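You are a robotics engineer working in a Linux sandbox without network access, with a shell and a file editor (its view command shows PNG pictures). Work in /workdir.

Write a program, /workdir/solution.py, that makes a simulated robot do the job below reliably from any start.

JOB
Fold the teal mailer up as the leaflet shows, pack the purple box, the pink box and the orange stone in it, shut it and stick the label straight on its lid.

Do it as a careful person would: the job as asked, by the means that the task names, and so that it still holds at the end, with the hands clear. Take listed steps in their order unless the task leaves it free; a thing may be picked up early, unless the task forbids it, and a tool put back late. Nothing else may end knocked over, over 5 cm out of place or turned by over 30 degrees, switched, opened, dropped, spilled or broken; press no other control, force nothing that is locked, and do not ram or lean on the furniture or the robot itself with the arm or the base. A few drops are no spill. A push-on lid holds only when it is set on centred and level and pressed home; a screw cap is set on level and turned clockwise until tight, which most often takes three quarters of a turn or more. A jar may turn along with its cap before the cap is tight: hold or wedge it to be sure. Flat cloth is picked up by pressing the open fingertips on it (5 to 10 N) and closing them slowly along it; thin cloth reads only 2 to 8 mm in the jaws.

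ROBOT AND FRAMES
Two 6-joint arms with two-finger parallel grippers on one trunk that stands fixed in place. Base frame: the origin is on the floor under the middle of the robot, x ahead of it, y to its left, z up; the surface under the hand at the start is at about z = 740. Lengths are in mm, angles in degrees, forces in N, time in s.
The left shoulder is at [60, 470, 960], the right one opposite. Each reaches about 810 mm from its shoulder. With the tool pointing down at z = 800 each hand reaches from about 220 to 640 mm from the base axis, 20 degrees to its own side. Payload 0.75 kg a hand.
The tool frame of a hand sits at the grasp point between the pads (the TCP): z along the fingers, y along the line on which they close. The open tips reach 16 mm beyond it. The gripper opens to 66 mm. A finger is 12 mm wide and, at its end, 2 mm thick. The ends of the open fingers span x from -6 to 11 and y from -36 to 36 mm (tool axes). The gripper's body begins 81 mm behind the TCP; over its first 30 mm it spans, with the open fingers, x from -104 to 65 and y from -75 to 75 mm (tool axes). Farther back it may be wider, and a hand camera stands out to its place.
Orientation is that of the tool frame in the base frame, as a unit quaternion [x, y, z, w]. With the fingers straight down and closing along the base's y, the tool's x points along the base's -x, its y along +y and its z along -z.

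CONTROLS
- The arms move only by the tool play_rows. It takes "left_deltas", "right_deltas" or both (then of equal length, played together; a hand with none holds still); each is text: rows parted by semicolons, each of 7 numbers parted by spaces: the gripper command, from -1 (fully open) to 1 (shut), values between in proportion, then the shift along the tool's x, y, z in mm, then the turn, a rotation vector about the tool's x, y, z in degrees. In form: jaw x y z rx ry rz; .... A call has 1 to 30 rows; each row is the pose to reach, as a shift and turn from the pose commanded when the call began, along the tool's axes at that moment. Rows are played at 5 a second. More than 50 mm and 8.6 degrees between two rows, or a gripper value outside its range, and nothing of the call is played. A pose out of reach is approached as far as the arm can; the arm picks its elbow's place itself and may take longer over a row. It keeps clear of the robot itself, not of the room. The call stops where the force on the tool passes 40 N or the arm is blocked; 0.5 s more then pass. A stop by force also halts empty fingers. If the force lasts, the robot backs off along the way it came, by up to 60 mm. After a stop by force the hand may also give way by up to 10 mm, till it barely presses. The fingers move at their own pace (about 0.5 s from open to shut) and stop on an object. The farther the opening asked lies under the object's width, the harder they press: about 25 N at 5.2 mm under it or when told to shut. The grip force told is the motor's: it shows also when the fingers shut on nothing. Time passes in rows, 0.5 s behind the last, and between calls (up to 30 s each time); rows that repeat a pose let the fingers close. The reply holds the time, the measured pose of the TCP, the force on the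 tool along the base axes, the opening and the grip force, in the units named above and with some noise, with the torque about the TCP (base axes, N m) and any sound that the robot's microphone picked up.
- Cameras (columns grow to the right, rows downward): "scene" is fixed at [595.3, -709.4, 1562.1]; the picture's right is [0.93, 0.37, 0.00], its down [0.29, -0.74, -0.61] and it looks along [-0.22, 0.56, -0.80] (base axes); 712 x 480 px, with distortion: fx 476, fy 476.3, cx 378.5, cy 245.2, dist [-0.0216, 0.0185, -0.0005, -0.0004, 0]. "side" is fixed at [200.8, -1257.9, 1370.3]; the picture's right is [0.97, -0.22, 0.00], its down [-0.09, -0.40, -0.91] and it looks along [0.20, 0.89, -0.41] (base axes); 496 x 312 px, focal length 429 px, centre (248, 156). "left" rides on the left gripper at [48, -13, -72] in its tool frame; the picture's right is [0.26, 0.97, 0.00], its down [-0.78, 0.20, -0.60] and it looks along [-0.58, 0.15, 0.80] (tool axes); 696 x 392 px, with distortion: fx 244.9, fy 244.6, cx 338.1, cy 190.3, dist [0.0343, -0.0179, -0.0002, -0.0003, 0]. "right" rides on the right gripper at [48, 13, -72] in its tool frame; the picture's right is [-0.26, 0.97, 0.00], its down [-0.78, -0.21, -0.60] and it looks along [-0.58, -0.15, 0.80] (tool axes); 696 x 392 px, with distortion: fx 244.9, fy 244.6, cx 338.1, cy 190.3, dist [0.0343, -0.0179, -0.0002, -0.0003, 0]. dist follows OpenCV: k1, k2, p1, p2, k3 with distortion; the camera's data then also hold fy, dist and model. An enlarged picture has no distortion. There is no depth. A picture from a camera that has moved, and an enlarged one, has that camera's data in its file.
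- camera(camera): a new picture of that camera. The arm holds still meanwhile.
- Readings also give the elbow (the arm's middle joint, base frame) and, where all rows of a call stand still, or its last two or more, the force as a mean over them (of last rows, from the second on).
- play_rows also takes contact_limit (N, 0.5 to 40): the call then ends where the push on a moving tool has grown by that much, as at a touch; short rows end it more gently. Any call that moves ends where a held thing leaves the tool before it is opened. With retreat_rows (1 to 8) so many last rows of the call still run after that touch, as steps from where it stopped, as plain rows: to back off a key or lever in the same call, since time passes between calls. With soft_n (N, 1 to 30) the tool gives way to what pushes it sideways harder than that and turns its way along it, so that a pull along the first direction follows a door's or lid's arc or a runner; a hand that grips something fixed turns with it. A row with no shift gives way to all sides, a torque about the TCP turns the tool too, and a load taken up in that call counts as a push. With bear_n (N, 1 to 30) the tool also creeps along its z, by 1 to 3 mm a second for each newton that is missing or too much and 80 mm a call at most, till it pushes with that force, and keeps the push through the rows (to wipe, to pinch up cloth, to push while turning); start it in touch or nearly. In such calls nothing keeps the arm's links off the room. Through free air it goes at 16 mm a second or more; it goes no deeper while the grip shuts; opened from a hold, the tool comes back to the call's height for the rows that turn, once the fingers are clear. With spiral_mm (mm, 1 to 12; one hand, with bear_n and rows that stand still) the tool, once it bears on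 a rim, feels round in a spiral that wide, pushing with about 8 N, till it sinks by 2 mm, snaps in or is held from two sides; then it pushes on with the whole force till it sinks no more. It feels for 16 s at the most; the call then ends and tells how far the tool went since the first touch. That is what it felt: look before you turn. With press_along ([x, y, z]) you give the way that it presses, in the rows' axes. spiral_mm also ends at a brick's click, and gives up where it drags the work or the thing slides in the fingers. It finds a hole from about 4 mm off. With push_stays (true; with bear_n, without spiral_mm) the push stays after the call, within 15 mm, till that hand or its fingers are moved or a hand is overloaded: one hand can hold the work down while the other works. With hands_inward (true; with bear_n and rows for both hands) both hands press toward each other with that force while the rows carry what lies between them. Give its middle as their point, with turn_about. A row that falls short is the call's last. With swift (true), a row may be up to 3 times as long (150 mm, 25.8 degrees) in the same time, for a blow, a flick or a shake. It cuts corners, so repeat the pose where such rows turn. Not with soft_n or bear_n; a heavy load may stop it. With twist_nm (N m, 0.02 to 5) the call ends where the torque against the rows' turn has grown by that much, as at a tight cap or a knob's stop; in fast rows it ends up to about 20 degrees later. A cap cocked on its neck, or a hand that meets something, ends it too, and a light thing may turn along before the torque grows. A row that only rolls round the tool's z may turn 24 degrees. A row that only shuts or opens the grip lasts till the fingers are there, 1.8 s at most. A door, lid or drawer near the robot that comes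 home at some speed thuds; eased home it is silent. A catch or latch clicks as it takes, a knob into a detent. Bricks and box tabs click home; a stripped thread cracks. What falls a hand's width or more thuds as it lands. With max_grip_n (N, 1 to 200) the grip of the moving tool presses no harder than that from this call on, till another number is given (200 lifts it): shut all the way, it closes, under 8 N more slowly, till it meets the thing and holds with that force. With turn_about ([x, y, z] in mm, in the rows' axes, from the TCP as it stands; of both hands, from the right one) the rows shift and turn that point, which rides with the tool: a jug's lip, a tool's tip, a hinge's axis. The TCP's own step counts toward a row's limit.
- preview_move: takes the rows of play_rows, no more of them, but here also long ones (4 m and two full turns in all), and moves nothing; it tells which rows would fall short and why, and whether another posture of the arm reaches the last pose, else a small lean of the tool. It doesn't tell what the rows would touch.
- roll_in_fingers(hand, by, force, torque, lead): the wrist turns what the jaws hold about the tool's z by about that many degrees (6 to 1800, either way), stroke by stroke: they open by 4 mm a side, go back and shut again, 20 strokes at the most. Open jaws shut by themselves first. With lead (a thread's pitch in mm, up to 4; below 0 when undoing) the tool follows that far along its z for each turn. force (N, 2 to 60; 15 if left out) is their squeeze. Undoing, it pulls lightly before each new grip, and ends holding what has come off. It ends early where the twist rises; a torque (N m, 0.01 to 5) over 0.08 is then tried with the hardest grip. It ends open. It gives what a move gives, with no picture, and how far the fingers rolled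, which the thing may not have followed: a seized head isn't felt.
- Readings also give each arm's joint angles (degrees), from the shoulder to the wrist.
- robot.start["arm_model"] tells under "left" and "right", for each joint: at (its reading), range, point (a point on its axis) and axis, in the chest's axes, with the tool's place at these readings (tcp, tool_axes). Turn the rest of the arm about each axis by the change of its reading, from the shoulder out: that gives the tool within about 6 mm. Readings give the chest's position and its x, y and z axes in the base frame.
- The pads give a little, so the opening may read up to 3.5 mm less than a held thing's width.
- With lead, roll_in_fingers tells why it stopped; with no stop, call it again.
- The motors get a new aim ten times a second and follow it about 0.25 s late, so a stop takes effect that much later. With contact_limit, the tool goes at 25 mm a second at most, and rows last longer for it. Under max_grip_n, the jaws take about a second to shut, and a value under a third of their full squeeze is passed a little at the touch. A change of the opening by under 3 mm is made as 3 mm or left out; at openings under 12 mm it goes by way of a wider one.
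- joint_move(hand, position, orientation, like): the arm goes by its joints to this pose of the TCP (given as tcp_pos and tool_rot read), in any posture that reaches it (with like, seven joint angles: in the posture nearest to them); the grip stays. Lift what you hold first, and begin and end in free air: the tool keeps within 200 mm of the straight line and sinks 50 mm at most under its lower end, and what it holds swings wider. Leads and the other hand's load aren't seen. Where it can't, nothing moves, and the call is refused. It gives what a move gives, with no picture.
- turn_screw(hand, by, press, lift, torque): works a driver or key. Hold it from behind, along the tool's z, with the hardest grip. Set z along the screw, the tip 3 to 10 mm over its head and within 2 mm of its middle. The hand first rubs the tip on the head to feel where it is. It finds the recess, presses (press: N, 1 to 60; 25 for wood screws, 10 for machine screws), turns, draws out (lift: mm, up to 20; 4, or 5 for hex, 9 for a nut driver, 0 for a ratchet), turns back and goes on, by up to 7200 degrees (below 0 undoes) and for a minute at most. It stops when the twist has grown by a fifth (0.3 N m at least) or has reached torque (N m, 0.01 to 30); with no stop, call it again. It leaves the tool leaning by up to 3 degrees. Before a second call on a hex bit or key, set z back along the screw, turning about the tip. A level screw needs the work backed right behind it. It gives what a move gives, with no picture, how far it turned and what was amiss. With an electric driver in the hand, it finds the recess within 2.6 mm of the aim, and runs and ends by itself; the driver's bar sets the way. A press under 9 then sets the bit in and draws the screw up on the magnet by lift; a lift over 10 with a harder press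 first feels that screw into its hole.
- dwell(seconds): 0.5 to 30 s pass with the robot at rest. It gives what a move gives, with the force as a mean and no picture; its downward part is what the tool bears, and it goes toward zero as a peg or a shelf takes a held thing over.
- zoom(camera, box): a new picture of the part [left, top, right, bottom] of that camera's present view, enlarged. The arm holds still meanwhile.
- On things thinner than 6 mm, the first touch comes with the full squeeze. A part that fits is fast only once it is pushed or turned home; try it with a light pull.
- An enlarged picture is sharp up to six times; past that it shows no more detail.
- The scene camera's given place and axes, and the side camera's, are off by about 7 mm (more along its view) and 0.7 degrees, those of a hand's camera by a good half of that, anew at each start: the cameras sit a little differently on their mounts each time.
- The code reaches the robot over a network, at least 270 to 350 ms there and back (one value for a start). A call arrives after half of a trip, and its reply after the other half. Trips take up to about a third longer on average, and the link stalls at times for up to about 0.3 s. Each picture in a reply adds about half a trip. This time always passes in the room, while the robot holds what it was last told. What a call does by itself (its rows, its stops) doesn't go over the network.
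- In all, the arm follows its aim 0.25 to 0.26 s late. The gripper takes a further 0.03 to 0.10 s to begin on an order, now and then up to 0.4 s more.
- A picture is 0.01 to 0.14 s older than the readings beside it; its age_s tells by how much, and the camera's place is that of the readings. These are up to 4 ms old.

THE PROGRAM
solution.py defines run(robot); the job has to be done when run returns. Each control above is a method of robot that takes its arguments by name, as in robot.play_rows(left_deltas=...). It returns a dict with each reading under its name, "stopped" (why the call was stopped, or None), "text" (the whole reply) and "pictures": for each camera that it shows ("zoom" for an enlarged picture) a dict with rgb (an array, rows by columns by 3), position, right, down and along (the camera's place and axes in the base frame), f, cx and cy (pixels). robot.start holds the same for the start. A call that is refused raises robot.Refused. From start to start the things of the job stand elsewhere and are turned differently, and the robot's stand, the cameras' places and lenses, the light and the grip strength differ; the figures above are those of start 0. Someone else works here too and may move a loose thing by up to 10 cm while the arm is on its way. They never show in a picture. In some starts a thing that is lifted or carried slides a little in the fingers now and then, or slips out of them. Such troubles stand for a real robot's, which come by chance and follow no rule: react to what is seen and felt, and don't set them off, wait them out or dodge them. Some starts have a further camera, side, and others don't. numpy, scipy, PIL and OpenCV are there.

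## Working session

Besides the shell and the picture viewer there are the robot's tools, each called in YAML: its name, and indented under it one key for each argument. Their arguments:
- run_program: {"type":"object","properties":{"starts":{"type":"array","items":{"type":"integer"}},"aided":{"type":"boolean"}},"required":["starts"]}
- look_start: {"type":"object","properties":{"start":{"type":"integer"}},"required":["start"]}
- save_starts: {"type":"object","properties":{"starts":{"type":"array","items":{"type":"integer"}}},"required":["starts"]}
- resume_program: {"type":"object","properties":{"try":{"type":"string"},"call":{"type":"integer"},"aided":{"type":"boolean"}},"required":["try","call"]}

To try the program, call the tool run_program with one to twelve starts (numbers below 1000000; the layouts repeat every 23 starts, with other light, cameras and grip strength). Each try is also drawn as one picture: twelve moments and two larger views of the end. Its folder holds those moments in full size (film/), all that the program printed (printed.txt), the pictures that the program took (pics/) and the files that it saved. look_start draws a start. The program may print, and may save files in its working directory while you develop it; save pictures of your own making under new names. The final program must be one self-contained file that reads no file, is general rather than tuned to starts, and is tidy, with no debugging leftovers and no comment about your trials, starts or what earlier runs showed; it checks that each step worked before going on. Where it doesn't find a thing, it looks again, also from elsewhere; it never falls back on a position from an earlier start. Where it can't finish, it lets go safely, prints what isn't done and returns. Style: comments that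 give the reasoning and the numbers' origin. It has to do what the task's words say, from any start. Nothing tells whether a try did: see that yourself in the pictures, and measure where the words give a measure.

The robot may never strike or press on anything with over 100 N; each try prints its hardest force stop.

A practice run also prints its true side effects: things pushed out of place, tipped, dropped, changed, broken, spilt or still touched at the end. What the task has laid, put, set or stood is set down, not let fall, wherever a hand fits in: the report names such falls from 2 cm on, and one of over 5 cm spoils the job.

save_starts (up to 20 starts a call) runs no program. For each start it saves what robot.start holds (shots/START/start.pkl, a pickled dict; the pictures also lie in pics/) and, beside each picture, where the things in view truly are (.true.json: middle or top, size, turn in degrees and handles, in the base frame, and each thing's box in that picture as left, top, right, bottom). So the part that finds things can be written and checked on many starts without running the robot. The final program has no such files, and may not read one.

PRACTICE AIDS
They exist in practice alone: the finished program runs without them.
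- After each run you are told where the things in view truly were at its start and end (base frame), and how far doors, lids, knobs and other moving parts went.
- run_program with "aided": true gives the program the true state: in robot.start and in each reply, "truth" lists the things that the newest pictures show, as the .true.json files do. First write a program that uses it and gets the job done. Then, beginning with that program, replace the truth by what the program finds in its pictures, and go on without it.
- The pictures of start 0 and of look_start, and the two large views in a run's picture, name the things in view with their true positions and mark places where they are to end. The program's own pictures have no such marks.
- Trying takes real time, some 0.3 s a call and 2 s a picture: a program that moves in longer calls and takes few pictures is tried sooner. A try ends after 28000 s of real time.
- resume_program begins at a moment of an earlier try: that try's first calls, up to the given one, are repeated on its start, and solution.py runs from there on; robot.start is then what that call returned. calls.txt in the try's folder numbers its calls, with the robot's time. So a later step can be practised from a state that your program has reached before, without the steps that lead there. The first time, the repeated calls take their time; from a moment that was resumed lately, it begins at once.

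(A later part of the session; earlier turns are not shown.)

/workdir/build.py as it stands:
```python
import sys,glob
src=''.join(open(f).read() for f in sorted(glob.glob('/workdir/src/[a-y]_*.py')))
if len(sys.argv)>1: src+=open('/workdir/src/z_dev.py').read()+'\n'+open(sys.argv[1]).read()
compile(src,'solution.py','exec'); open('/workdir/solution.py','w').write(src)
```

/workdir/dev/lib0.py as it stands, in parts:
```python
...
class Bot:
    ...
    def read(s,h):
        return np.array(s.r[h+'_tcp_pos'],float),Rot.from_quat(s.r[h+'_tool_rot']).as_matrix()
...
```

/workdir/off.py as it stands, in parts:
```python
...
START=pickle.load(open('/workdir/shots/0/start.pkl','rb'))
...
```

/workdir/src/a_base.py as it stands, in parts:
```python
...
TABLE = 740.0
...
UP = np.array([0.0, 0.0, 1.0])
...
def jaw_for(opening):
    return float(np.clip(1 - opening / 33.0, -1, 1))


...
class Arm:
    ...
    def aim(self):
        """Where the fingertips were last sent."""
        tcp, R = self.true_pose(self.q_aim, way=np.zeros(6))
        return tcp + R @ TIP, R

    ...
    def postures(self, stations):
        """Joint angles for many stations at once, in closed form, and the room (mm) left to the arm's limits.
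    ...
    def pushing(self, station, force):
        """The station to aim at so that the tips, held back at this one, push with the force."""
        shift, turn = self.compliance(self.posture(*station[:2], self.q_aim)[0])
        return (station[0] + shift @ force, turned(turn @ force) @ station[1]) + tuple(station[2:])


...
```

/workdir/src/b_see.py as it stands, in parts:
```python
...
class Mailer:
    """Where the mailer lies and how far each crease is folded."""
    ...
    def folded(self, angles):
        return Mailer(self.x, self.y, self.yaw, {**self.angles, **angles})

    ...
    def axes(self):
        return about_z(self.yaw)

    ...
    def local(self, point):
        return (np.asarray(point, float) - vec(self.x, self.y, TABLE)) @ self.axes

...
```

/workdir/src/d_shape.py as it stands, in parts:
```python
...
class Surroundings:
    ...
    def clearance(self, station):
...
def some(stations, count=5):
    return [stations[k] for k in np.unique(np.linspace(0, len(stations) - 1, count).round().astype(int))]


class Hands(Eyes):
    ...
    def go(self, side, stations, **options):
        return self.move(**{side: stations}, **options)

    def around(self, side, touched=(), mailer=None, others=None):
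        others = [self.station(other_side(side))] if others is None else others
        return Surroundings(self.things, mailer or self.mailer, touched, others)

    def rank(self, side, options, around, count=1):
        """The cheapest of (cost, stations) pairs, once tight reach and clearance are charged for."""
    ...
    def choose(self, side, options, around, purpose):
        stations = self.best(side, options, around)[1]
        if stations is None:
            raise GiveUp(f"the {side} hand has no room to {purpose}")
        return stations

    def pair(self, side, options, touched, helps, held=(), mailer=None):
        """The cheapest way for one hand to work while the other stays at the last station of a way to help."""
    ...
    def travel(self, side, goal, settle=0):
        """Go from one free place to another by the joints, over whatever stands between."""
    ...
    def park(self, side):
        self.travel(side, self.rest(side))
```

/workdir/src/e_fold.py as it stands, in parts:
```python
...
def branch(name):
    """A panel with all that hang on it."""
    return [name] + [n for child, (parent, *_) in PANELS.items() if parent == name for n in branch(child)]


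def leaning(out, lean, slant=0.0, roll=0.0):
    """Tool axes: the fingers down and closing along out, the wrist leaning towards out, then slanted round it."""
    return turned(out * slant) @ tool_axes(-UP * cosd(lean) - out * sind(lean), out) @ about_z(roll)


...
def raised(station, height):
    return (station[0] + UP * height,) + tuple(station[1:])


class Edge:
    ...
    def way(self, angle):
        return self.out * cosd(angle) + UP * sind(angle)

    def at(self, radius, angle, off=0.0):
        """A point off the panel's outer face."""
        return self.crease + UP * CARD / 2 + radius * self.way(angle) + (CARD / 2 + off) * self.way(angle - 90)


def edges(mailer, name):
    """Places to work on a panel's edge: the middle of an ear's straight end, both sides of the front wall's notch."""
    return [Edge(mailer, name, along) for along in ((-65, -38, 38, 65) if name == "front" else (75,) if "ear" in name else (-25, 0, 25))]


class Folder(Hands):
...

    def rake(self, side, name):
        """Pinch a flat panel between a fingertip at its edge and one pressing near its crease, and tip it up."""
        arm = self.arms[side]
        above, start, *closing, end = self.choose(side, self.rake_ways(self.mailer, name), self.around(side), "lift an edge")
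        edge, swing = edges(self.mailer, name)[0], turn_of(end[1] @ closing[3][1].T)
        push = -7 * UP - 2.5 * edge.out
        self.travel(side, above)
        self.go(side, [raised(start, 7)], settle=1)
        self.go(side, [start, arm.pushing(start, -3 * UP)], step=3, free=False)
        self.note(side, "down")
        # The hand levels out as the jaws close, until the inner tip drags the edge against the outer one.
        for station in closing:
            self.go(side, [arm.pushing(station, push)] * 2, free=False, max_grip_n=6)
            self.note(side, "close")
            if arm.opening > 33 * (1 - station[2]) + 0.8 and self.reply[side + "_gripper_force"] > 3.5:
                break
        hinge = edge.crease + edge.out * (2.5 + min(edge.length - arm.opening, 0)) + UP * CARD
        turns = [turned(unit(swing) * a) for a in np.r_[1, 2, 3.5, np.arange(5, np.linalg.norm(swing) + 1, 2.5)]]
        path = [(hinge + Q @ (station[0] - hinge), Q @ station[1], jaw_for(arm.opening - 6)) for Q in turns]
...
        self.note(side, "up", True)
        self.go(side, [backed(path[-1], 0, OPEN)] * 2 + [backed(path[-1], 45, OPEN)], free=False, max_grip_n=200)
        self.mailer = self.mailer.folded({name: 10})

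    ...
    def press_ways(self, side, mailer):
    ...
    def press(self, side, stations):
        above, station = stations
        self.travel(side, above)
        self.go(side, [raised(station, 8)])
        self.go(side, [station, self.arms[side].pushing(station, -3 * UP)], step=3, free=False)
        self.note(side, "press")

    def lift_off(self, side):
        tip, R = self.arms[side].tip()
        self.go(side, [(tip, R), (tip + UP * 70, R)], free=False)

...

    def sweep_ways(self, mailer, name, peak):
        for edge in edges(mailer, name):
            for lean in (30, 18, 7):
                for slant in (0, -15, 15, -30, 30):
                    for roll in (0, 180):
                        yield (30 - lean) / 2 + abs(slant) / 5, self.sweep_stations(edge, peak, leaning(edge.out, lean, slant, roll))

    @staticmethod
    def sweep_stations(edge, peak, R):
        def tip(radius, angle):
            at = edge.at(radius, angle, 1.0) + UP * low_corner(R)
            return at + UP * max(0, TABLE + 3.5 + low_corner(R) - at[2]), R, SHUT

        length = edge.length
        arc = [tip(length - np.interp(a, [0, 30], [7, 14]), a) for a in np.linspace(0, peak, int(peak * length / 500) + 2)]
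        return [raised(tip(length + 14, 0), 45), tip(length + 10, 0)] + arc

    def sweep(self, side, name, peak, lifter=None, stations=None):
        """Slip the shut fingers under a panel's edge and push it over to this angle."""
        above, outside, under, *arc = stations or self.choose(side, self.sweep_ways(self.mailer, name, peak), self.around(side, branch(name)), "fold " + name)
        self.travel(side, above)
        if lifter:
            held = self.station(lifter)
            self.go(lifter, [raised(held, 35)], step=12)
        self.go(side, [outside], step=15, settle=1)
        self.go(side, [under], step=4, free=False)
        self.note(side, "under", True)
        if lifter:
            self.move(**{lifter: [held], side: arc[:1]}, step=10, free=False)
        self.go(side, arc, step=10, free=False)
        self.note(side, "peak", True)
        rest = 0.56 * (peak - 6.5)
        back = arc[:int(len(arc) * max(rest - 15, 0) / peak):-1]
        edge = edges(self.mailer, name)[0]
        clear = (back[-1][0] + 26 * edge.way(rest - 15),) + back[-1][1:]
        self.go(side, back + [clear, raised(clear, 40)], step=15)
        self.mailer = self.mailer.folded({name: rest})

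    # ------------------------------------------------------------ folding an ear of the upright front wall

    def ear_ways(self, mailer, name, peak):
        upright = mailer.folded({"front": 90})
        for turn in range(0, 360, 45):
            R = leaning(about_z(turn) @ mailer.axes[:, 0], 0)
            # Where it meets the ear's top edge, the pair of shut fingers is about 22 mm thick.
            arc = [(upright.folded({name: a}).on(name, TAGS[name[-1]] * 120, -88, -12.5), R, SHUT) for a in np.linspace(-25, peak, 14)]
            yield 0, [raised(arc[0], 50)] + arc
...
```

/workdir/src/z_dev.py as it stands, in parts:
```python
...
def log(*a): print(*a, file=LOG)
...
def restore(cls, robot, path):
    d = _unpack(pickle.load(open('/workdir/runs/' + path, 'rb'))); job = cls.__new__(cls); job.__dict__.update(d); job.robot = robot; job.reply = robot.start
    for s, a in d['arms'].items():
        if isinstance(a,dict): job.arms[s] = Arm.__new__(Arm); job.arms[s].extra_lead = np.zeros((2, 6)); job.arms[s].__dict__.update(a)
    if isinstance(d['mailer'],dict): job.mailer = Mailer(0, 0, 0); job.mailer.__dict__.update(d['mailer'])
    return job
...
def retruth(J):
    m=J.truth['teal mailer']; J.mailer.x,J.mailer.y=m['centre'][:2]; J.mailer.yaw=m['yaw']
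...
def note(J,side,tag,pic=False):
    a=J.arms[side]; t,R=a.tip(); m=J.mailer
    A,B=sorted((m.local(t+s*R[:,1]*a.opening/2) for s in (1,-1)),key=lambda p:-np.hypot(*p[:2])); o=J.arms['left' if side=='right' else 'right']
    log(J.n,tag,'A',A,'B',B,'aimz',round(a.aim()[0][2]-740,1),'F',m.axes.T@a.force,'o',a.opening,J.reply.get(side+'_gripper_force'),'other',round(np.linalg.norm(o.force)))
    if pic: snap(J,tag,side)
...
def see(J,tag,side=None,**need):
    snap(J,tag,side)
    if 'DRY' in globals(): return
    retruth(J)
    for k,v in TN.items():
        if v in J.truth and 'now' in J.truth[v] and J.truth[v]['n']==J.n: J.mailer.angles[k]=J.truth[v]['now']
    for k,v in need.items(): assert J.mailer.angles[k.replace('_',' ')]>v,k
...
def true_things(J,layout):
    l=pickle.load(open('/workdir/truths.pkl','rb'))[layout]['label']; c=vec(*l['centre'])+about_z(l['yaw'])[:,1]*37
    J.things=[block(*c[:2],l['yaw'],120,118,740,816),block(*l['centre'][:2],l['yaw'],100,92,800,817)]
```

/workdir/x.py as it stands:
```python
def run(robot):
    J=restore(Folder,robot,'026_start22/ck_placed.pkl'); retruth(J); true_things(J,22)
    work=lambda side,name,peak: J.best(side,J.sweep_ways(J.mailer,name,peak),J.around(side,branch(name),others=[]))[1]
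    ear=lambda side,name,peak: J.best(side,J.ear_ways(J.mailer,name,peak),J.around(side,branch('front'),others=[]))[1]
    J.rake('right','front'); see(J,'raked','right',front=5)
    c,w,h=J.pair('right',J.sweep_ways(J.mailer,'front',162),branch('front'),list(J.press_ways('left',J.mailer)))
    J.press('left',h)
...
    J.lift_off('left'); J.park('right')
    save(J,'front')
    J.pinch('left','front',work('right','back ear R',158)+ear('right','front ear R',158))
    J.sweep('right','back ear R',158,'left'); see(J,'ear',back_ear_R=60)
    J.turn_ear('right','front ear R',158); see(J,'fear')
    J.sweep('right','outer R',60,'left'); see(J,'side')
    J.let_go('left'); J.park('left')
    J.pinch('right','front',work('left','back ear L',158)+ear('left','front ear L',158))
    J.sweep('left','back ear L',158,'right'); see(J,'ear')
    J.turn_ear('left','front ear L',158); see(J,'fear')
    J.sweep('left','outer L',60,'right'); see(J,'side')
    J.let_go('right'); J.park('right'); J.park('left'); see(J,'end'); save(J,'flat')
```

resume_program:
  try: "runs/026_start22"
  call: 56
  aided: true

```text
start 22: the program crashed; ended at 165 s after 23 calls; force stops 1, the hardest at 40 N; side effects: none; picture: runs/040_start22/film.png
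truly, at the start (base frame, mm): teal mailer middle [352.0, -22.0, 741.0], turned -92.0 degrees; purple box middle [481.0, 242.0, 748.0], turned -166.0 degrees; teal mailer inside top [356.0, -22.0, 743.0], turned -92.0 degrees; pink box middle [259.0, -388.0, 748.0], turned -93.0 degrees; orange stone middle [404.0, -512.0, 749.0], turned -100.0 degrees; label middle [342.0, -363.0, 815.0], turned -90.0 degrees; label feeder middle [379.0, -364.0, 777.0], turned -90.0 degrees; teal mailer right inner wall middle [347.0, -209.0, 741.0], turned to 0.0 degrees (shut 90.0, open 0.0); teal mailer front wall middle [271.0, -20.0, 741.0], turned to -0.0 degrees (shut 90.0, open 0.0); teal mailer right wall top middle [348.0, -177.0, 741.0], turned to 0.0 degrees (shut 90.0, open 0.0); teal mailer left front ear middle [275.0, 93.0, 741.0], turned to -0.0 degrees (shut 90.0, open 0.0); teal mailer left outer wall middle [355.0, 100.0, 741.0], turned to -0.0 degrees (shut 90.0, open 0.0); teal mailer right outer wall middle [349.0, -145.0, 741.0], turned to -0.0 degrees (shut 90.0, open 0.0); teal mailer left wall top middle [356.0, 133.0, 741.0], turned to 0.0 degrees (shut 90.0, open 0.0); teal mailer right front ear middle [269.0, -133.0, 741.0], turned to -0.0 degrees (shut 90.0, open 0.0); teal mailer back wall middle [434.0, -24.0, 741.0], turned to -0.0 degrees (shut 90.0, open 0.0)
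truly, at the end (base frame, mm): teal mailer middle [396.0, -3.0, 742.0], turned -88.0 degrees; purple box middle [481.0, 242.0, 748.0], turned -166.0 degrees; teal mailer inside top [400.0, -3.0, 743.0], turned -88.0 degrees; pink box middle [259.0, -388.0, 748.0], turned -93.0 degrees; orange stone middle [404.0, -512.0, 749.0], turned -100.0 degrees; label middle [342.0, -363.0, 815.0], turned -90.0 degrees; teal mailer left outer wall middle [391.0, 119.0, 742.0], turned to 0.0 degrees (shut 90.0, open 0.0); teal mailer left back ear middle [472.0, 113.0, 742.0], turned to 0.0 degrees (shut 90.0, open 0.0); teal mailer left wall top middle [390.0, 151.0, 742.0], turned to 0.0 degrees (shut 90.0, open 0.0); teal mailer back wall middle [478.0, 0.0, 741.0], turned to -0.0 degrees (shut 90.0, open 0.0); teal mailer left inner wall middle [388.0, 183.0, 742.0], turned to -0.0 degrees (shut 90.0, open 0.0); teal mailer left front ear middle [312.0, 106.0, 745.0], turned to 0.0 degrees (shut 90.0, open 0.0); teal mailer front wall middle [315.0, -7.0, 745.0], turned to 7.3 degrees (shut 90.0, open 0.0); teal mailer left lid wing middle [554.0, 106.0, 742.0], turned to 0.0 degrees (shut 90.0, open 0.0); teal mailer right front ear middle [321.0, -119.0, 745.0], turned to 0.0 degrees (shut 90.0, open 0.0); teal mailer lid middle [558.0, 3.0, 742.0], turned to 0.0 degrees (shut 90.0, open 0.0)
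truly, parts that move: teal mailer right inner wall turns from 90 (shut) to 0 (open) degrees: 0 at the start, 0 to 0 on the way, -0 at the end; teal mailer front wall turns from 90 (shut) to 0 (open) degrees: -0 at the start, -0 to 7.4 on the way, 7.3 at the end; teal mailer right wall top turns from 90 (shut) to 0 (open) degrees: 0 at the start, 0 to 0 on the way, -0 at the end; teal mailer left front ear turns from 90 (shut) to 0 (open) degrees: -0 at the start, -0 to -0 on the way, 0 at the end; teal mailer left outer wall turns from 90 (shut) to 0 (open) degrees: -0 at the start, -0 to -0 on the way, 0 at the end; teal mailer right outer wall turns from 90 (shut) to 0 (open) degrees: -0 at the start, -0 to -0 on the way, 0 at the end; teal mailer left wall top turns from 90 (shut) to 0 (open) degrees: 0 at the start, 0 to 0 on the way, 0 at the end; teal mailer right front ear turns from 90 (shut) to 0 (open) degrees: -0 at the start, -0 to -0 on the way, 0 at the end
Traceback (most recent call last):
  File "solution.py", line 1280, in run
    J.sweep('right','front',162,None,w); see(J,'front','right',front=70)
                                         ~~~^^^^^^^^^^^^^^^^^^^^^^^^^^^^
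  File "solution.py", line 1257, in see
    for k,v in need.items(): assert J.mailer.angles[k.replace('_',' ')]>v,k
                                    ^^^^^^^^^^^^^^^^^^^^^^^^^^^^^^^^^^^^^
AssertionError: front
```

```bash
cd /workdir; W=220 ./L 5 320 | grep -v '   best'
```

```text
/workdir/runs/040_start22
60 down A [  64.9 -112.3    0.4] B [ 64.7 -46.4   3.8] aimz -1.4 F [-2.5  1.5 11.2] o 66.0 0.0 other 3
61 close A [  64.7 -112.1    0.4] B [ 64.6 -48.8   3.4] aimz -4.8 F [-1.3 -3.5 13.3] o 63.4 1.3 other 3
62 close A [  65.  -112.8    0.3] B [ 64.6 -51.7   2.9] aimz -5.0 F [-1.  -2.3 15. ] o 61.2 2.5 other 3
63 close A [  64.8 -111.9    0.1] B [ 64.4 -52.2   2.8] aimz -5.2 F [-3.4 -1.3 15.3] o 59.8 8.6 other 3
64 up A [ 65.9 -97.9  34.2] B [ 65.3 -54.    4.5] aimz 10.3 F [ 2.7 -6.9  9.8] o 53.0 0.2 other 2
65 up T: [393.0, -4.0, 742.0] -88.0 0 {'front': 7}
67 raked T: [396.0, -3.0, 742.0] -88.0 0 {'front': 7}
70 press A [-68.9  33.7  11.4] B [-68.9  33.7  11.4] aimz 0.3 F [-0.6  0.5 11.1] o 0.0 22.8 other 9
  ! 71 ['stops so far: 1, the hardest at 40 N', 'stopped in row 4 (right hand): the force on the tool passed its limit at 40 N (the readings are from after the stop); the commanded pose is now the measured one']
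74 under A [ 59.2 -96.7  13.6] B [ 59.2 -96.7  13.6] aimz 3.8 F [ 4.7 -2.7  0.5] o 0.0 23.0 other 1
75 under T: [396.0, -3.0, 742.0] -88.0 0 {'front': 7}
76 peak A [59.6 -7.  29.3] B [59.6 -7.  29.3] aimz 17.5 F [ 5.  -3.2  1. ] o 0.0 22.7 other 1
77 peak T: [396.0, -3.0, 742.0] -88.0 0 {'front': 7}
79 front T: [396.0, -3.0, 742.0] -88.0 0 {'front': 7}
                                         ~~~^^^^^^^^^^^^^^^^^^^^^^^^^^^^
  File "solution.py", line 1257, in see
    for k,v in need.items(): assert J.mailer.angles[k.replace('_',' ')]>v,k
                                    ^^^^^^^^^^^^^^^^^^^^^^^^^^^^^^^^^^^^^
AssertionError: front
```

```bash
cd /workdir; python3 - <<'E'
s=open('src/e_fold.py').read()
s=s.replace('''np.r_[1, 2, 3.5, np.arange(5, np.linalg.norm(swing) + 1, 2.5)]]''','''np.r_[2, np.linspace(7, np.linalg.norm(swing), 6)]]''')
s=s.replace('''        self.go(side, [arm.pushing(s, push) for s in path], free=False)''','''        self.go(side, [arm.pushing(s, push) for s in path], turn=8, free=False)''')
i=s.index('    def sweep_ways'); j=s.index('    # ------------------------------------------------------------ folding an ear of')
s=s[:i]+'''    def sweep_ways(self, mailer, name, peak):
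        for edge in edges(mailer, name):
            for lean in (30, 18, 7):
                for slant in (0, -15, 15, -30, 30):
                    for roll in (0, 180):
                        R = leaning(edge.out, lean, slant, roll)
                        yield (30 - lean) / 2 + abs(slant) / 5, self.sweep_stations(edge, mailer.angles[name], peak, R)

    @staticmethod
    def sweep_stations(edge, start, peak, R, opening=30):
        outward = R[:, 1] * np.sign(R[:, 1] @ edge.out)
        finger = np.degrees(np.arctan2(-R[2, 2], -R[:, 2] @ edge.out))
        lowest = TABLE + 2 + 5 * abs(R[2, 0]) + 2.2 * abs(R[2, 1])

        def station(angle):
            """The edge lies on the outer finger's pad, until the panel stands steeper than the finger and its tip takes over."""
            if angle >= finger:
                tip = edge.at(edge.length - 14, angle)
            else:
                tip = edge.at(edge.length, angle)
                tip = tip + R[:, 2] * min((tip[2] - lowest) / -R[2, 2], np.interp(angle - start, [15, 45], [8, 14]))
            return tip - outward * opening / 2, R, jaw_for(opening)

        arc = [station(a) for a in np.linspace(start, peak, int((peak - start) * edge.length / 500) + 2)]
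        outside = (arc[0][0] + 10 * edge.out,) + arc[0][1:]
        return [raised(outside, 50), outside] + arc

    def sweep(self, side, name, peak, lifter=None, stations=None):
        """Set a finger against a panel's raised edge and push it over to this angle."""
        arm, edge, start = self.arms[side], edges(self.mailer, name)[0], self.mailer.angles[name]
        above, outside, *arc = stations or self.choose(side, self.sweep_ways(self.mailer, name, peak), self.around(side, branch(name)), "fold " + name)
        angles = np.linspace(start, peak, len(arc))
        self.travel(side, above)
        if lifter:
            held = self.station(lifter)
            self.go(lifter, [raised(held, 35)], step=12)
        self.go(side, [raised(outside, 6)], step=15, settle=1)
        self.go(side, [outside], free=False)
        self.note(side, "outside")
        if lifter:
            self.go(side, [(arc[0][0] - 7 * edge.out,) + arc[0][1:]], step=4, free=False)
            self.go(lifter, [held], step=10, free=False)
        else:
            arc = [arm.pushing(s, -edge.out * np.interp(a, [15, 40], [3, 0])) for s, a in zip(arc, angles)]
            self.go(side, arc[:1], step=4, free=False)
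        self.note(side, "under", True)
        self.go(side, arc[1:], step=12, free=False)
        self.note(side, "peak", True)
        rest = 0.56 * (peak - 6.5)
        back = [s for s, a in zip(arc, angles) if a > rest - 20][::-1]
        clear = (back[-1][0] + 22 * edge.way(rest),) + back[-1][1:]
        self.go(side, back[1:] + [clear, raised(clear, 40)], step=15)
        self.mailer = self.mailer.folded({name: rest})

'''+s[j:]
open('src/e_fold.py','w').write(s)
s=open('x.py').read()
s=s.replace("    J.press('left',h)\n","    J.travel('right',w[0]); J.press('left',h)\n")
open('x.py','w').write(s)
E
python3 build.py x.py && python3 dry.py 22
```

```text
dry run ok
```

resume_program:
  try: "runs/026_start22"
  call: 56
  aided: true

```text
start 22: the program crashed; ended at 131 s after 10 calls; force stops 0; side effects: none; picture: runs/041_start22/film.png
truly, at the start (base frame, mm): teal mailer middle [352.0, -22.0, 741.0], turned -92.0 degrees; purple box middle [481.0, 242.0, 748.0], turned -166.0 degrees; teal mailer inside top [356.0, -22.0, 743.0], turned -92.0 degrees; pink box middle [259.0, -388.0, 748.0], turned -93.0 degrees; orange stone middle [404.0, -512.0, 749.0], turned -100.0 degrees; label middle [342.0, -363.0, 815.0], turned -90.0 degrees; label feeder middle [379.0, -364.0, 777.0], turned -90.0 degrees; teal mailer right inner wall middle [347.0, -209.0, 741.0], turned to 0.0 degrees (shut 90.0, open 0.0); teal mailer front wall middle [271.0, -20.0, 741.0], turned to -0.0 degrees (shut 90.0, open 0.0); teal mailer right wall top middle [348.0, -177.0, 741.0], turned to 0.0 degrees (shut 90.0, open 0.0); teal mailer left front ear middle [275.0, 93.0, 741.0], turned to -0.0 degrees (shut 90.0, open 0.0); teal mailer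 left outer wall middle [355.0, 100.0, 741.0], turned to -0.0 degrees (shut 90.0, open 0.0); teal mailer right outer wall middle [349.0, -145.0, 741.0], turned to -0.0 degrees (shut 90.0, open 0.0); teal mailer left wall top middle [356.0, 133.0, 741.0], turned to 0.0 degrees (shut 90.0, open 0.0); teal mailer right front ear middle [269.0, -133.0, 741.0], turned to -0.0 degrees (shut 90.0, open 0.0); teal mailer back wall middle [434.0, -24.0, 741.0], turned to -0.0 degrees (shut 90.0, open 0.0)
truly, at the end (base frame, mm): teal mailer middle [396.0, -3.0, 742.0], turned -88.0 degrees; purple box middle [481.0, 242.0, 748.0], turned -166.0 degrees; teal mailer inside top [400.0, -3.0, 743.0], turned -88.0 degrees; pink box middle [259.0, -388.0, 748.0], turned -93.0 degrees; orange stone middle [404.0, -512.0, 749.0], turned -100.0 degrees; label middle [342.0, -363.0, 815.0], turned -90.0 degrees; teal mailer right front ear middle [320.0, -119.0, 742.0], turned to 0.0 degrees (shut 90.0, open 0.0); teal mailer front wall middle [314.0, -6.0, 742.0], turned to 0.8 degrees (shut 90.0, open 0.0); teal mailer right outer wall middle [400.0, -125.0, 742.0], turned to 0.0 degrees (shut 90.0, open 0.0); teal mailer right wall top middle [401.0, -158.0, 742.0], turned to 0.0 degrees (shut 90.0, open 0.0); teal mailer right inner wall middle [403.0, -189.0, 742.0], turned to 0.0 degrees (shut 90.0, open 0.0); teal mailer right back ear middle [480.0, -113.0, 742.0], turned to 0.0 degrees (shut 90.0, open 0.0); teal mailer back wall middle [477.0, 0.0, 742.0], turned to -0.0 degrees (shut 90.0, open 0.0); teal mailer left front ear middle [311.0, 107.0, 742.0], turned to 0.0 degrees (shut 90.0, open 0.0); teal mailer left outer wall middle [391.0, 119.0, 742.0], turned to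 0.0 degrees (shut 90.0, open 0.0); teal mailer right lid wing middle [561.0, -100.0, 742.0], turned to 0.1 degrees (shut 90.0, open 0.0)
truly, parts that move: teal mailer right inner wall turns from 90 (shut) to 0 (open) degrees: 0 at the start, 0 to 0 on the way, 0 at the end; teal mailer front wall turns from 90 (shut) to 0 (open) degrees: -0 at the start, -0 to 0.8 on the way, 0.8 at the end; teal mailer right wall top turns from 90 (shut) to 0 (open) degrees: 0 at the start, 0 to 0 on the way, 0 at the end; teal mailer left front ear turns from 90 (shut) to 0 (open) degrees: -0 at the start, -0 to -0 on the way, 0 at the end; teal mailer left outer wall turns from 90 (shut) to 0 (open) degrees: -0 at the start, -0 to -0 on the way, 0 at the end; teal mailer right outer wall turns from 90 (shut) to 0 (open) degrees: -0 at the start, -0 to -0 on the way, 0 at the end; teal mailer left wall top turns from 90 (shut) to 0 (open) degrees: 0 at the start, 0 to 0 on the way, 0 at the end; teal mailer right front ear turns from 90 (shut) to 0 (open) degrees: -0 at the start, -0 to -0 on the way, 0 at the end
Traceback (most recent call last):
  File "solution.py", line 1293, in run
    J.rake('right','front'); see(J,'raked','right',front=5)
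                             ~~~^^^^^^^^^^^^^^^^^^^^^^^^^^^
  File "solution.py", line 1273, in see
    for k,v in need.items(): assert J.mailer.angles[k.replace('_',' ')]>v,k
                                    ^^^^^^^^^^^^^^^^^^^^^^^^^^^^^^^^^^^^^
AssertionError: front
```

```bash
cd /workdir; W=220 ./L 5 320 | grep -v '   best'
```

```text
/workdir/runs/041_start22
60 down A [  65.1 -113.6    0.1] B [ 64.8 -47.7   3.4] aimz -1.4 F [ 1.5 -1.5  8.4] o 66.0 0.0 other 3
61 close A [  65.2 -114.     0.1] B [ 64.8 -50.8   2.7] aimz -4.8 F [-1.5 -3.4 11.5] o 63.2 0.7 other 3
62 close A [  65.3 -113.5    0.1] B [ 64.6 -51.9   2.8] aimz -5.0 F [-0.5 -2.5 14.9] o 61.6 4.0 other 3
63 up A [ 65.6 -94.9  35.2] B [ 64.8 -50.    4.5] aimz 10.7 F [ 1.7 -5.6  9.6] o 54.4 0.1 other 2
64 up T: [393.0, -4.0, 742.0] -88.0 0 {}
66 raked T: [396.0, -3.0, 742.0] -88.0 0 {}
                             ~~~^^^^^^^^^^^^^^^^^^^^^^^^^^^
  File "solution.py", line 1273, in see
    for k,v in need.items(): assert J.mailer.angles[k.replace('_',' ')]>v,k
                                    ^^^^^^^^^^^^^^^^^^^^^^^^^^^^^^^^^^^^^
AssertionError: front
```

```bash
cd /workdir; python3 - <<'E'
s=open('src/e_fold.py').read()
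s=s.replace('def rake(self, side, name):','def rake(self, side, name, N=7, G=6, P=2.5, stop=3.5):')
s=s.replace('push = -7 * UP - 2.5 * edge.out','push = -N * UP - P * edge.out').replace('max_grip_n=6)','max_grip_n=G)').replace('_gripper_force"] > 3.5','_gripper_force"] > stop')
open('src/e_fold.py','w').write(s)
E
cat > x2.py <<'E'
def run(robot):
    J=restore(Folder,robot,'026_start22/ck_placed.pkl'); retruth(J); true_things(J,22)
    for side,N,G,P,stop in (('right',12,9,2.5,7),('left',12,9,2.5,7),('right',16,14,2.5,10),('left',16,14,0,10),('right',16,7,5,6),('left',10,12,5,8)):
        log('---',side,N,G,P,stop)
        J.mailer.angles['front']=0
        J.rake(side,'front',N,G,P,stop); see(J,'raked',side)
        if J.mailer.angles['front']>1.5:
            R=J.arms[side].aim()[1]; R=leaning(-J.mailer.axes[:,1],0,0,0 if (J.mailer.axes.T@R)[1,1]<0 else 180); x=J.mailer.local(J.arms[side].aim()[0])[0]
            J.go(side,[(J.mailer.at(x,-95,60),R,1),(J.mailer.at(x,-95,10),R,1)]); J.go(side,[(J.mailer.at(x,-95,0),R,1)],step=3,free=False); J.lift_off(side); see(J,'flat',side)
        J.park(side)
E
python3 build.py x2.py && python3 dry.py 22
```

```text
dry run ok
```

resume_program:
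  try: "runs/026_start22"
  call: 56
  aided: true

```text
start 22: the program ran to its end; ended at 303 s after 100 calls; force stops 0; side effects: none; picture: runs/042_start22/film.png
truly, at the start (base frame, mm): teal mailer middle [352.0, -22.0, 741.0], turned -92.0 degrees; purple box middle [481.0, 242.0, 748.0], turned -166.0 degrees; teal mailer inside top [356.0, -22.0, 743.0], turned -92.0 degrees; pink box middle [259.0, -388.0, 748.0], turned -93.0 degrees; orange stone middle [404.0, -512.0, 749.0], turned -100.0 degrees; label middle [342.0, -363.0, 815.0], turned -90.0 degrees; label feeder middle [379.0, -364.0, 777.0], turned -90.0 degrees; teal mailer right inner wall middle [347.0, -209.0, 741.0], turned to 0.0 degrees (shut 90.0, open 0.0); teal mailer front wall middle [271.0, -20.0, 741.0], turned to -0.0 degrees (shut 90.0, open 0.0); teal mailer right wall top middle [348.0, -177.0, 741.0], turned to 0.0 degrees (shut 90.0, open 0.0); teal mailer left front ear middle [275.0, 93.0, 741.0], turned to -0.0 degrees (shut 90.0, open 0.0); teal mailer left outer wall middle [355.0, 100.0, 741.0], turned to -0.0 degrees (shut 90.0, open 0.0); teal mailer right outer wall middle [349.0, -145.0, 741.0], turned to -0.0 degrees (shut 90.0, open 0.0); teal mailer left wall top middle [356.0, 133.0, 741.0], turned to 0.0 degrees (shut 90.0, open 0.0); teal mailer right front ear middle [269.0, -133.0, 741.0], turned to -0.0 degrees (shut 90.0, open 0.0); teal mailer back wall middle [434.0, -24.0, 741.0], turned to -0.0 degrees (shut 90.0, open 0.0)
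truly, at the end (base frame, mm): teal mailer middle [405.0, -2.0, 742.0], turned -87.0 degrees; purple box middle [481.0, 244.0, 748.0], turned -167.0 degrees; teal mailer inside top [409.0, -2.0, 743.0], turned -87.0 degrees; pink box middle [259.0, -388.0, 748.0], turned -93.0 degrees; orange stone middle [404.0, -512.0, 749.0], turned -100.0 degrees; label middle [342.0, -363.0, 815.0], turned -90.0 degrees; label feeder middle [379.0, -364.0, 777.0], turned -90.0 degrees; teal mailer left inner wall middle [396.0, 184.0, 742.0], turned to -0.0 degrees (shut 90.0, open 0.0); teal mailer right inner wall middle [413.0, -188.0, 742.0], turned to -0.0 degrees (shut 90.0, open 0.0); teal mailer left wall top middle [398.0, 153.0, 742.0], turned to -0.0 degrees (shut 90.0, open 0.0); teal mailer right wall top middle [412.0, -157.0, 742.0], turned to -0.1 degrees (shut 90.0, open 0.0); teal mailer right front ear middle [331.0, -118.0, 749.0], turned to 0.0 degrees (shut 90.0, open 0.0); teal mailer left front ear middle [320.0, 107.0, 749.0], turned to 0.0 degrees (shut 90.0, open 0.0); teal mailer left outer wall middle [399.0, 120.0, 742.0], turned to 0.5 degrees (shut 90.0, open 0.0); teal mailer right outer wall middle [410.0, -124.0, 742.0], turned to 0.4 degrees (shut 90.0, open 0.0); mailer leaflet middle [674.0, -343.0, 873.0], turned -96.0 degrees
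truly, parts that move: teal mailer right inner wall turns from 90 (shut) to 0 (open) degrees: 0 at the start, 0 to 0 on the way, -0 at the end; teal mailer front wall turns from 90 (shut) to 0 (open) degrees: -0 at the start, -0 to 54.1 on the way, 15.1 at the end; teal mailer right wall top turns from 90 (shut) to 0 (open) degrees: 0 at the start, -0.1 to 0 on the way, -0.1 at the end; teal mailer left front ear turns from 90 (shut) to 0 (open) degrees: -0 at the start, -0 to -0 on the way, 0 at the end; teal mailer left outer wall turns from 90 (shut) to 0 (open) degrees: -0 at the start, -0 to 0.5 on the way, 0.5 at the end; teal mailer right outer wall turns from 90 (shut) to 0 (open) degrees: -0 at the start, -0 to 0.5 on the way, 0.4 at the end; teal mailer left wall top turns from 90 (shut) to 0 (open) degrees: 0 at the start, 0 to 0 on the way, -0 at the end; teal mailer right front ear turns from 90 (shut) to 0 (open) degrees: -0 at the start, -0 to -0 on the way, 0 at the end
```

```bash
cd /workdir; W=220 ./L 5 320 | grep -v '   best'
```

```text
/workdir/runs/042_start22
--- right 12 9 2.5 7
60 down A [  65.2 -113.6    0.2] B [ 65.2 -47.7   3.7] aimz -1.4 F [ 1.8 -1.8  6.6] o 66.0 0.0 other 3
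61 close A [  65.5 -113.6    0.8] B [ 65.  -50.5   3.4] aimz -10.0 F [ 1.3 -4.9 18.3] o 63.2 1.0 other 3
62 close A [  65.  -113.2    0.5] B [ 64.5 -51.3   3.1] aimz -10.2 F [-1.7 -2.4 20.3] o 62.0 5.8 other 3
63 close A [  65.1 -113.     0.6] B [ 64.5 -51.6   3.2] aimz -10.3 F [ 1.4 -4.4 18.8] o 61.4 8.1 other 3
64 up A [  65.7 -100.8   37. ] B [ 64.8 -51.5   4.2] aimz 4.5 F [ 3.5 -8.7 18.2] o 59.2 7.6 other 3
65 up T: [390.0, -5.0, 741.0] -88.0 0 {'front': 39}
67 raked T: [391.0, -4.0, 742.0] -88.0 0 {'front': 15}
71 flat T: [392.0, -4.0, 742.0] -88.0 0 {'front': 12}
--- left 12 9 2.5 7
76 down A [ -65.8 -111.5    0.2] B [-65.9 -45.6   3.8] aimz -1.5 F [-2.4 -1.2  7.2] o 66.0 0.1 other 2
77 close A [ -65.4 -112.     0.2] B [-65.3 -49.1   2.9] aimz -10.8 F [-0.7 -4.1 16.9] o 63.0 0.0 other 3
78 close A [ -65.5 -112.     0.2] B [-65.3 -50.5   2.7] aimz -11.0 F [-1.1 -2.4 16.6] o 61.6 4.3 other 2
79 close A [ -65.7 -110.5    0.1] B [-65.3 -51.    2.8] aimz -11.1 F [ 2.2 -0.4 17.6] o 59.6 10.7 other 3
80 up A [-67.1 -98.5  35. ] B [-66.6 -51.2   3.6] aimz 2.0 F [-3.1 -8.5 18.9] o 56.8 5.8 other 1
81 up T: [390.0, -4.0, 741.0] -88.0 0 {'front': 51}
83 raked T: [392.0, -5.0, 742.0] -88.0 0 {'front': 22}
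87 flat T: [392.0, -5.0, 742.0] -89.0 0 {'front': 17}
--- right 16 14 2.5 10
91 down A [  64.4 -112.6    0. ] B [ 64.5 -46.7   3.5] aimz -1.4 F [ 1.1 -0.6 12.3] o 66.0 0.0 other 3
92 close A [  64.6 -113.    -0. ] B [ 64.1 -49.9   3. ] aimz -14.3 F [ 1.9 -3.9 21.4] o 63.2 0.7 other 3
93 close A [  65.1 -113.4    0.2] B [ 64.5 -53.2   2.6] aimz -14.5 F [ 3.9 -6.  24. ] o 60.2 2.9 other 2
94 close A [  64.6 -108.9   -0.1] B [ 63.9 -52.9   2.5] aimz -14.6 F [-2.1 -2.4 25. ] o 56.0 0.1 other 2
95 close A [  64.4 -107.4    0.2] B [ 63.8 -53.1   2.8] aimz -14.7 F [-2.3 -2.3 23. ] o 54.4 4.4 other 2
96 close A [  65.2 -107.5    0.6] B [ 64.8 -55.6   2.8] aimz -14.7 F [-5.4  3.   8.6] o 52.0 10.3 other 1
97 up A [ 67.  -97.4  32.1] B [ 65.8 -54.8   4.4] aimz -2.0 F [ 1.8 -6.8 20.4] o 50.8 11.9 other 2
98 up T: [391.0, -6.0, 741.0] -89.0 0 {'front': 54}
100 raked T: [394.0, -5.0, 742.0] -89.0 0 {'front': 25}
104 flat T: [395.0, -4.0, 742.0] -88.0 0 {'front': 12}
--- left 16 14 0 10
109 down A [ -63.7 -111.4    0.5] B [-63.6 -45.9   3.7] aimz -1.6 F [ 0.9 -0.1 10.4] o 65.6 0.0 other 2
110 close A [ -64.3 -111.7    0.3] B [-64.1 -48.8   3.1] aimz -16.3 F [ 0.2  0.3 23. ] o 63.0 1.1 other 3
111 close A [ -64.1 -109.5    0.4] B [-63.8 -49.4   3.2] aimz -16.4 F [ 2.   1.6 23.9] o 60.2 1.2 other 3
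112 close A [ -64.4 -109.2    0.6] B [-64.1 -49.7   3.3] aimz -16.5 F [ 5.   3.9 21.3] o 59.6 9.0 other 2
113 close A [ -64.  -109.3    0.4] B [-63.8 -49.8   3. ] aimz -16.6 F [ 3.4  2.8 24.7] o 59.6 14.2 other 2
114 up A [-66.5 -98.2  34.2] B [-65.7 -51.3   3.4] aimz -2.4 F [-2.1 -4.3 19.5] o 56.2 5.5 other 3
115 up T: [394.0, -4.0, 741.0] -88.0 0 {'front': 51}
117 raked T: [395.0, -5.0, 742.0] -88.0 0 {'front': 21}
121 flat T: [397.0, -6.0, 742.0] -88.0 0 {'front': 12}
--- right 16 7 5 6
125 down A [  66.1 -112.2   -0. ] B [ 66.  -46.7   3.3] aimz -1.4 F [ 1.2 -1.4 10.6] o 65.6 0.2 other 3
126 close A [  66.3 -112.2    0. ] B [ 65.8 -48.9   3.1] aimz -13.2 F [-0.5 -7.4 21.5] o 63.4 2.2 other 2
127 close A [  66.3 -112.5   -0.2] B [ 65.6 -51.    2.7] aimz -13.4 F [ 3.4 -8.8 25. ] o 61.6 3.3 other 2
128 close A [  66.5 -112.5   -0.2] B [ 65.6 -53.4   2.5] aimz -13.5 F [ 2.  -8.6 26.5] o 59.2 6.3 other 2
129 up A [ 67.5 -97.9  33.9] B [ 65.7 -51.5   4. ] aimz -3.2 F [  5.4 -13.6  24.8] o 55.2 5.2 other 2
130 up T: [397.0, -5.0, 741.0] -88.0 0 {'front': 50}
132 raked T: [401.0, -5.0, 741.0] -88.0 0 {'front': 20}
136 flat T: [401.0, -4.0, 742.0] -88.0 0 {'front': 12}
--- left 10 12 5 8
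141 down A [ -64.8 -112.4    0.1] B [-64.6 -46.5   3.6] aimz -1.6 F [1.5 2.  9.7] o 66.0 0.0 other 3
142 close A [ -65.4 -112.8    0.4] B [-64.4 -48.7   3.4] aimz -7.7 F [ -4.8 -10.2  15. ] o 64.2 4.4 other 2
143 close A [ -65.1 -112.2   -0. ] B [-63.7 -51.9   3. ] aimz -7.9 F [ 2.2 -6.3 16.4] o 60.4 3.7 other 2
144 close A [ -65.4 -111.6    0.3] B [-63.9 -53.3   3.1] aimz -8.1 F [ 0.5 -6.3 17.7] o 58.4 5.5 other 1
145 close A [ -65.4 -110.1    0.3] B [-64.  -54.6   3. ] aimz -8.2 F [-0.1 -6.6 17. ] o 55.6 7.6 other 2
146 close A [ -70.3 -100.5    0.3] B [-69.6 -49.    3.3] aimz -8.3 F [ 4.4 -0.5  1.8] o 51.6 5.0 other 2
147 close A [ -70.4 -100.1    0.7] B [-69.6 -50.4   3.3] aimz -8.4 F [3.2 1.1 5.1] o 49.8 8.1 other 2
148 up A [-71.6 -89.5  33.6] B [-70.9 -48.7   6.8] aimz 5.2 F [-5.4 -8.2 15.3] o 48.8 11.1 other 2
149 up T: [408.0, 0.0, 742.0] -89.0 0 {'front': 51}
151 raked T: [405.0, -2.0, 742.0] -87.0 0 {'front': 21}
155 flat T: [405.0, -2.0, 742.0] -87.0 0 {'front': 15}
```

```bash
cd /workdir; python3 - <<'E'
s=open('src/e_fold.py').read()
s=s.replace('def rake(self, side, name, N=7, G=6, P=2.5, stop=3.5):','def rake(self, side, name):')
s=s.replace('push = -N * UP - P * edge.out','push = -12 * UP - 2.5 * edge.out').replace('max_grip_n=G)','max_grip_n=10)').replace('_gripper_force"] > stop','_gripper_force"] > 7')
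s=s.replace('''            self.note(side, "close")\n''','').replace('''        hinge = edge''','''        self.note(side, "in")\n        hinge = edge''')
s=s.replace("folded({name: 10})","folded({name: 14})")
open('src/e_fold.py','w').write(s)
E
python3 build.py x.py && python3 dry.py 22
```

```text
Traceback (most recent call last):
  File "/workdir/dry.py", line 28, in <module>
    try: G['run'](Fake()); print('dry run ok')
         ~~~~~~~~^^^^^^^^
  File "/workdir/solution.py", line 1295, in run
    J.travel('right',w[0]); J.press('left',h)
                     ~^^^
TypeError: 'NoneType' object is not subscriptable
```

resume_program:
  try: "runs/026_start22"
  call: 56
  aided: true

```text
start 22: the program crashed; ended at 136 s after 14 calls; force stops 0; side effects: none; picture: runs/043_start22/film.png
truly, at the start (base frame, mm): teal mailer middle [352.0, -22.0, 741.0], turned -92.0 degrees; purple box middle [481.0, 242.0, 748.0], turned -166.0 degrees; teal mailer inside top [356.0, -22.0, 743.0], turned -92.0 degrees; pink box middle [259.0, -388.0, 748.0], turned -93.0 degrees; orange stone middle [404.0, -512.0, 749.0], turned -100.0 degrees; label middle [342.0, -363.0, 815.0], turned -90.0 degrees; label feeder middle [379.0, -364.0, 777.0], turned -90.0 degrees; teal mailer right inner wall middle [347.0, -209.0, 741.0], turned to 0.0 degrees (shut 90.0, open 0.0); teal mailer front wall middle [271.0, -20.0, 741.0], turned to -0.0 degrees (shut 90.0, open 0.0); teal mailer right wall top middle [348.0, -177.0, 741.0], turned to 0.0 degrees (shut 90.0, open 0.0); teal mailer left front ear middle [275.0, 93.0, 741.0], turned to -0.0 degrees (shut 90.0, open 0.0); teal mailer left outer wall middle [355.0, 100.0, 741.0], turned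 to -0.0 degrees (shut 90.0, open 0.0); teal mailer right outer wall middle [349.0, -145.0, 741.0], turned to -0.0 degrees (shut 90.0, open 0.0); teal mailer left wall top middle [356.0, 133.0, 741.0], turned to 0.0 degrees (shut 90.0, open 0.0); teal mailer right front ear middle [269.0, -133.0, 741.0], turned to -0.0 degrees (shut 90.0, open 0.0); teal mailer back wall middle [434.0, -24.0, 741.0], turned to -0.0 degrees (shut 90.0, open 0.0)
truly, at the end (base frame, mm): teal mailer middle [401.0, -4.0, 742.0], turned -88.0 degrees; purple box middle [481.0, 243.0, 748.0], turned -166.0 degrees; teal mailer inside top [405.0, -4.0, 743.0], turned -88.0 degrees; pink box middle [259.0, -388.0, 748.0], turned -93.0 degrees; orange stone middle [404.0, -512.0, 749.0], turned -100.0 degrees; label middle [342.0, -363.0, 815.0], turned -90.0 degrees; teal mailer right front ear middle [324.0, -119.0, 742.0], turned to 0.1 degrees (shut 90.0, open 0.0); teal mailer front wall middle [320.0, -6.0, 742.0], turned to 0.0 degrees (shut 90.0, open 0.0); teal mailer right outer wall middle [405.0, -126.0, 742.0], turned to 0.0 degrees (shut 90.0, open 0.0); teal mailer right wall top middle [406.0, -158.0, 742.0], turned to -0.0 degrees (shut 90.0, open 0.0); teal mailer right inner wall middle [407.0, -190.0, 742.0], turned to -0.0 degrees (shut 90.0, open 0.0); teal mailer right back ear middle [484.0, -114.0, 742.0], turned to 0.0 degrees (shut 90.0, open 0.0); teal mailer back wall middle [482.0, -1.0, 742.0], turned to -0.0 degrees (shut 90.0, open 0.0); teal mailer left front ear middle [317.0, 107.0, 742.0], turned to 0.0 degrees (shut 90.0, open 0.0); teal mailer left outer wall middle [397.0, 119.0, 742.0], turned to 0.0 degrees (shut 90.0, open 0.0); teal mailer right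 lid wing middle [566.0, -102.0, 742.0], turned to 0.1 degrees (shut 90.0, open 0.0)
truly, parts that move: teal mailer right inner wall turns from 90 (shut) to 0 (open) degrees: 0 at the start, 0 to 0 on the way, -0 at the end; teal mailer front wall turns from 90 (shut) to 0 (open) degrees: -0 at the start, -0.3 to -0 on the way, 0 at the end; teal mailer right wall top turns from 90 (shut) to 0 (open) degrees: 0 at the start, 0 to 0 on the way, -0 at the end; teal mailer left front ear turns from 90 (shut) to 0 (open) degrees: -0 at the start, -0 to -0 on the way, 0 at the end; teal mailer left outer wall turns from 90 (shut) to 0 (open) degrees: -0 at the start, -0 to -0 on the way, 0 at the end; teal mailer right outer wall turns from 90 (shut) to 0 (open) degrees: -0 at the start, -0 to -0 on the way, 0 at the end; teal mailer left wall top turns from 90 (shut) to 0 (open) degrees: 0 at the start, 0 to 0 on the way, 0 at the end; teal mailer right front ear turns from 90 (shut) to 0 (open) degrees: -0 at the start, -0 to 0.1 on the way, 0.1 at the end
Traceback (most recent call last):
  File "solution.py", line 1293, in run
    J.rake('right','front'); see(J,'raked','right',front=5)
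                             ~~~^^^^^^^^^^^^^^^^^^^^^^^^^^^
  File "solution.py", line 1273, in see
    for k,v in need.items(): assert J.mailer.angles[k.replace('_',' ')]>v,k
                                    ^^^^^^^^^^^^^^^^^^^^^^^^^^^^^^^^^^^^^
AssertionError: front
```

```bash
cd /workdir; W=220 ./L 5 320 | grep -v '   best' | sed 's/ B \[[^]]*\]//'
```

```text
/workdir/runs/043_start22
60 down A [  64.2 -111.     2.9] aimz -1.4 F [-1.5  0.4 13.4] o 66.0 0.0 other 3
66 in A [  63.6 -109.8    2.8] aimz -10.6 F [-5.5  1.9  8.6] o 46.4 0.1 other 2
67 up A [ 66.4 -98.4  26.2] aimz 4.7 F [ 1.3 -7.1 11.2] o 38.4 0.0 other 3
68 up T: [395.0, -6.0, 742.0] -88.0 0 {}
70 raked T: [401.0, -4.0, 742.0] -88.0 0 {}
                             ~~~^^^^^^^^^^^^^^^^^^^^^^^^^^^
  File "solution.py", line 1273, in see
    for k,v in need.items(): assert J.mailer.angles[k.replace('_',' ')]>v,k
                                    ^^^^^^^^^^^^^^^^^^^^^^^^^^^^^^^^^^^^^
AssertionError: front
```

```bash
cd /workdir; cat > t.py <<'E'
exec(open('off.py').read())
class Fk: start=START
J=Folder(Fk()); 
for x0 in (391,410,430):
  J.mailer=Mailer(x0,20,-90).folded({'front':14})
  ar=J.around('right',branch('front'),others=[])
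  for c,st in list(J.sweep_ways(J.mailer,'front',162))[90:120:10]:
    print(c,J.arms['right'].postures(st)[1].round(),[round(ar.clearance(s)) for s in some(st)],[J.mailer.local(s[0]).round()[1:].tolist() for s in st[::3]])
  print(x0,[round(c) for c,_ in J.rank('right',J.sweep_ways(J.mailer,'front',162),ar,8)],J.pair('right',J.sweep_ways(J.mailer,'front',162),branch('front'),list(J.press_ways('left',J.mailer)))[0])
E
python3 t.py
```

```text
0.0 [103.  84.  83.  86.  88.  90.  91.  91.  91.  91.  91.  90.  88.  87.  85.  82.  80.  77.  74.  72.] [10, 14, 43, 50, 50] [[-102.0, 65.0], [-89.0, 23.0], [-73.0, 41.0], [-52.0, 51.0], [-33.0, 52.0], [-15.0, 44.0], [-2.0, 30.0]]
6.0 [103.  85.  83.  86.  88.  89.  89.  89.  89.  89.  88.  86.  85.  83.  80.  78.  75.  72.  70.  67.] [28, 32, 50, 50, 50] [[-102.0, 61.0], [-89.0, 19.0], [-74.0, 37.0], [-51.0, 48.0], [-31.0, 49.0], [-13.0, 42.0], [-0.0, 27.0]]
11.5 [97. 80. 78. 81. 82. 83. 83. 83. 82. 81. 79. 78. 76. 73. 71. 68. 65. 62. 59. 56.] [43, 47, 50, 50, 50] [[-103.0, 58.0], [-90.0, 16.0], [-75.0, 34.0], [-52.0, 44.0], [-31.0, 46.0], [-13.0, 39.0], [0.0, 24.0]]
391 [6, 6, 12, 12, 12, 12, 12, 13] 22.84713342156394
0.0 [101.  82.  81.  84.  86.  87.  88.  88.  88.  88.  87.  86.  85.  83.  81.  78.  76.  73.  70.  67.] [24, 28, 50, 50, 50] [[-102.0, 65.0], [-89.0, 23.0], [-73.0, 41.0], [-52.0, 51.0], [-33.0, 52.0], [-15.0, 44.0], [-2.0, 30.0]]
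6.0 [99. 82. 80. 83. 84. 85. 86. 85. 85. 84. 83. 82. 80. 78. 75. 73. 70. 67. 64. 61.] [35, 45, 50, 50, 50] [[-102.0, 61.0], [-89.0, 19.0], [-74.0, 37.0], [-51.0, 48.0], [-31.0, 49.0], [-13.0, 42.0], [-0.0, 27.0]]
11.5 [93. 76. 74. 76. 78. 79. 79. 78. 77. 76. 74. 72. 70. 67. 64. 62. 59. 56. 53. 50.] [47, 50, 50, 50, 50] [[-103.0, 58.0], [-90.0, 16.0], [-75.0, 34.0], [-52.0, 44.0], [-31.0, 46.0], [-13.0, 39.0], [0.0, 24.0]]
410 [0, 0, 6, 6, 9, 9, 9, 9] 21.064454584427857
0.0 [98. 79. 78. 81. 83. 84. 85. 84. 84. 84. 83. 82. 80. 78. 76. 73. 71. 68. 65. 62.] [35, 48, 50, 50, 50] [[-102.0, 65.0], [-89.0, 23.0], [-73.0, 41.0], [-52.0, 51.0], [-33.0, 52.0], [-15.0, 44.0], [-2.0, 30.0]]
6.0 [95. 78. 76. 79. 80. 81. 81. 81. 80. 79. 78. 76. 74. 72. 69. 67. 64. 61. 58. 55.] [49, 50, 50, 50, 50] [[-102.0, 61.0], [-89.0, 19.0], [-74.0, 37.0], [-51.0, 48.0], [-31.0, 49.0], [-13.0, 42.0], [-0.0, 27.0]]
11.5 [88. 72. 69. 72. 73. 74. 73. 72. 71. 70. 68. 65. 63. 60. 57. 54. 51. 48. 45. 42.] [50, 50, 50, 50, 50] [[-103.0, 58.0], [-90.0, 16.0], [-75.0, 34.0], [-52.0, 44.0], [-31.0, 46.0], [-13.0, 39.0], [0.0, 24.0]]
430 [0, 0, 3, 3, 3, 4, 6, 6] 18.984792286598413
```

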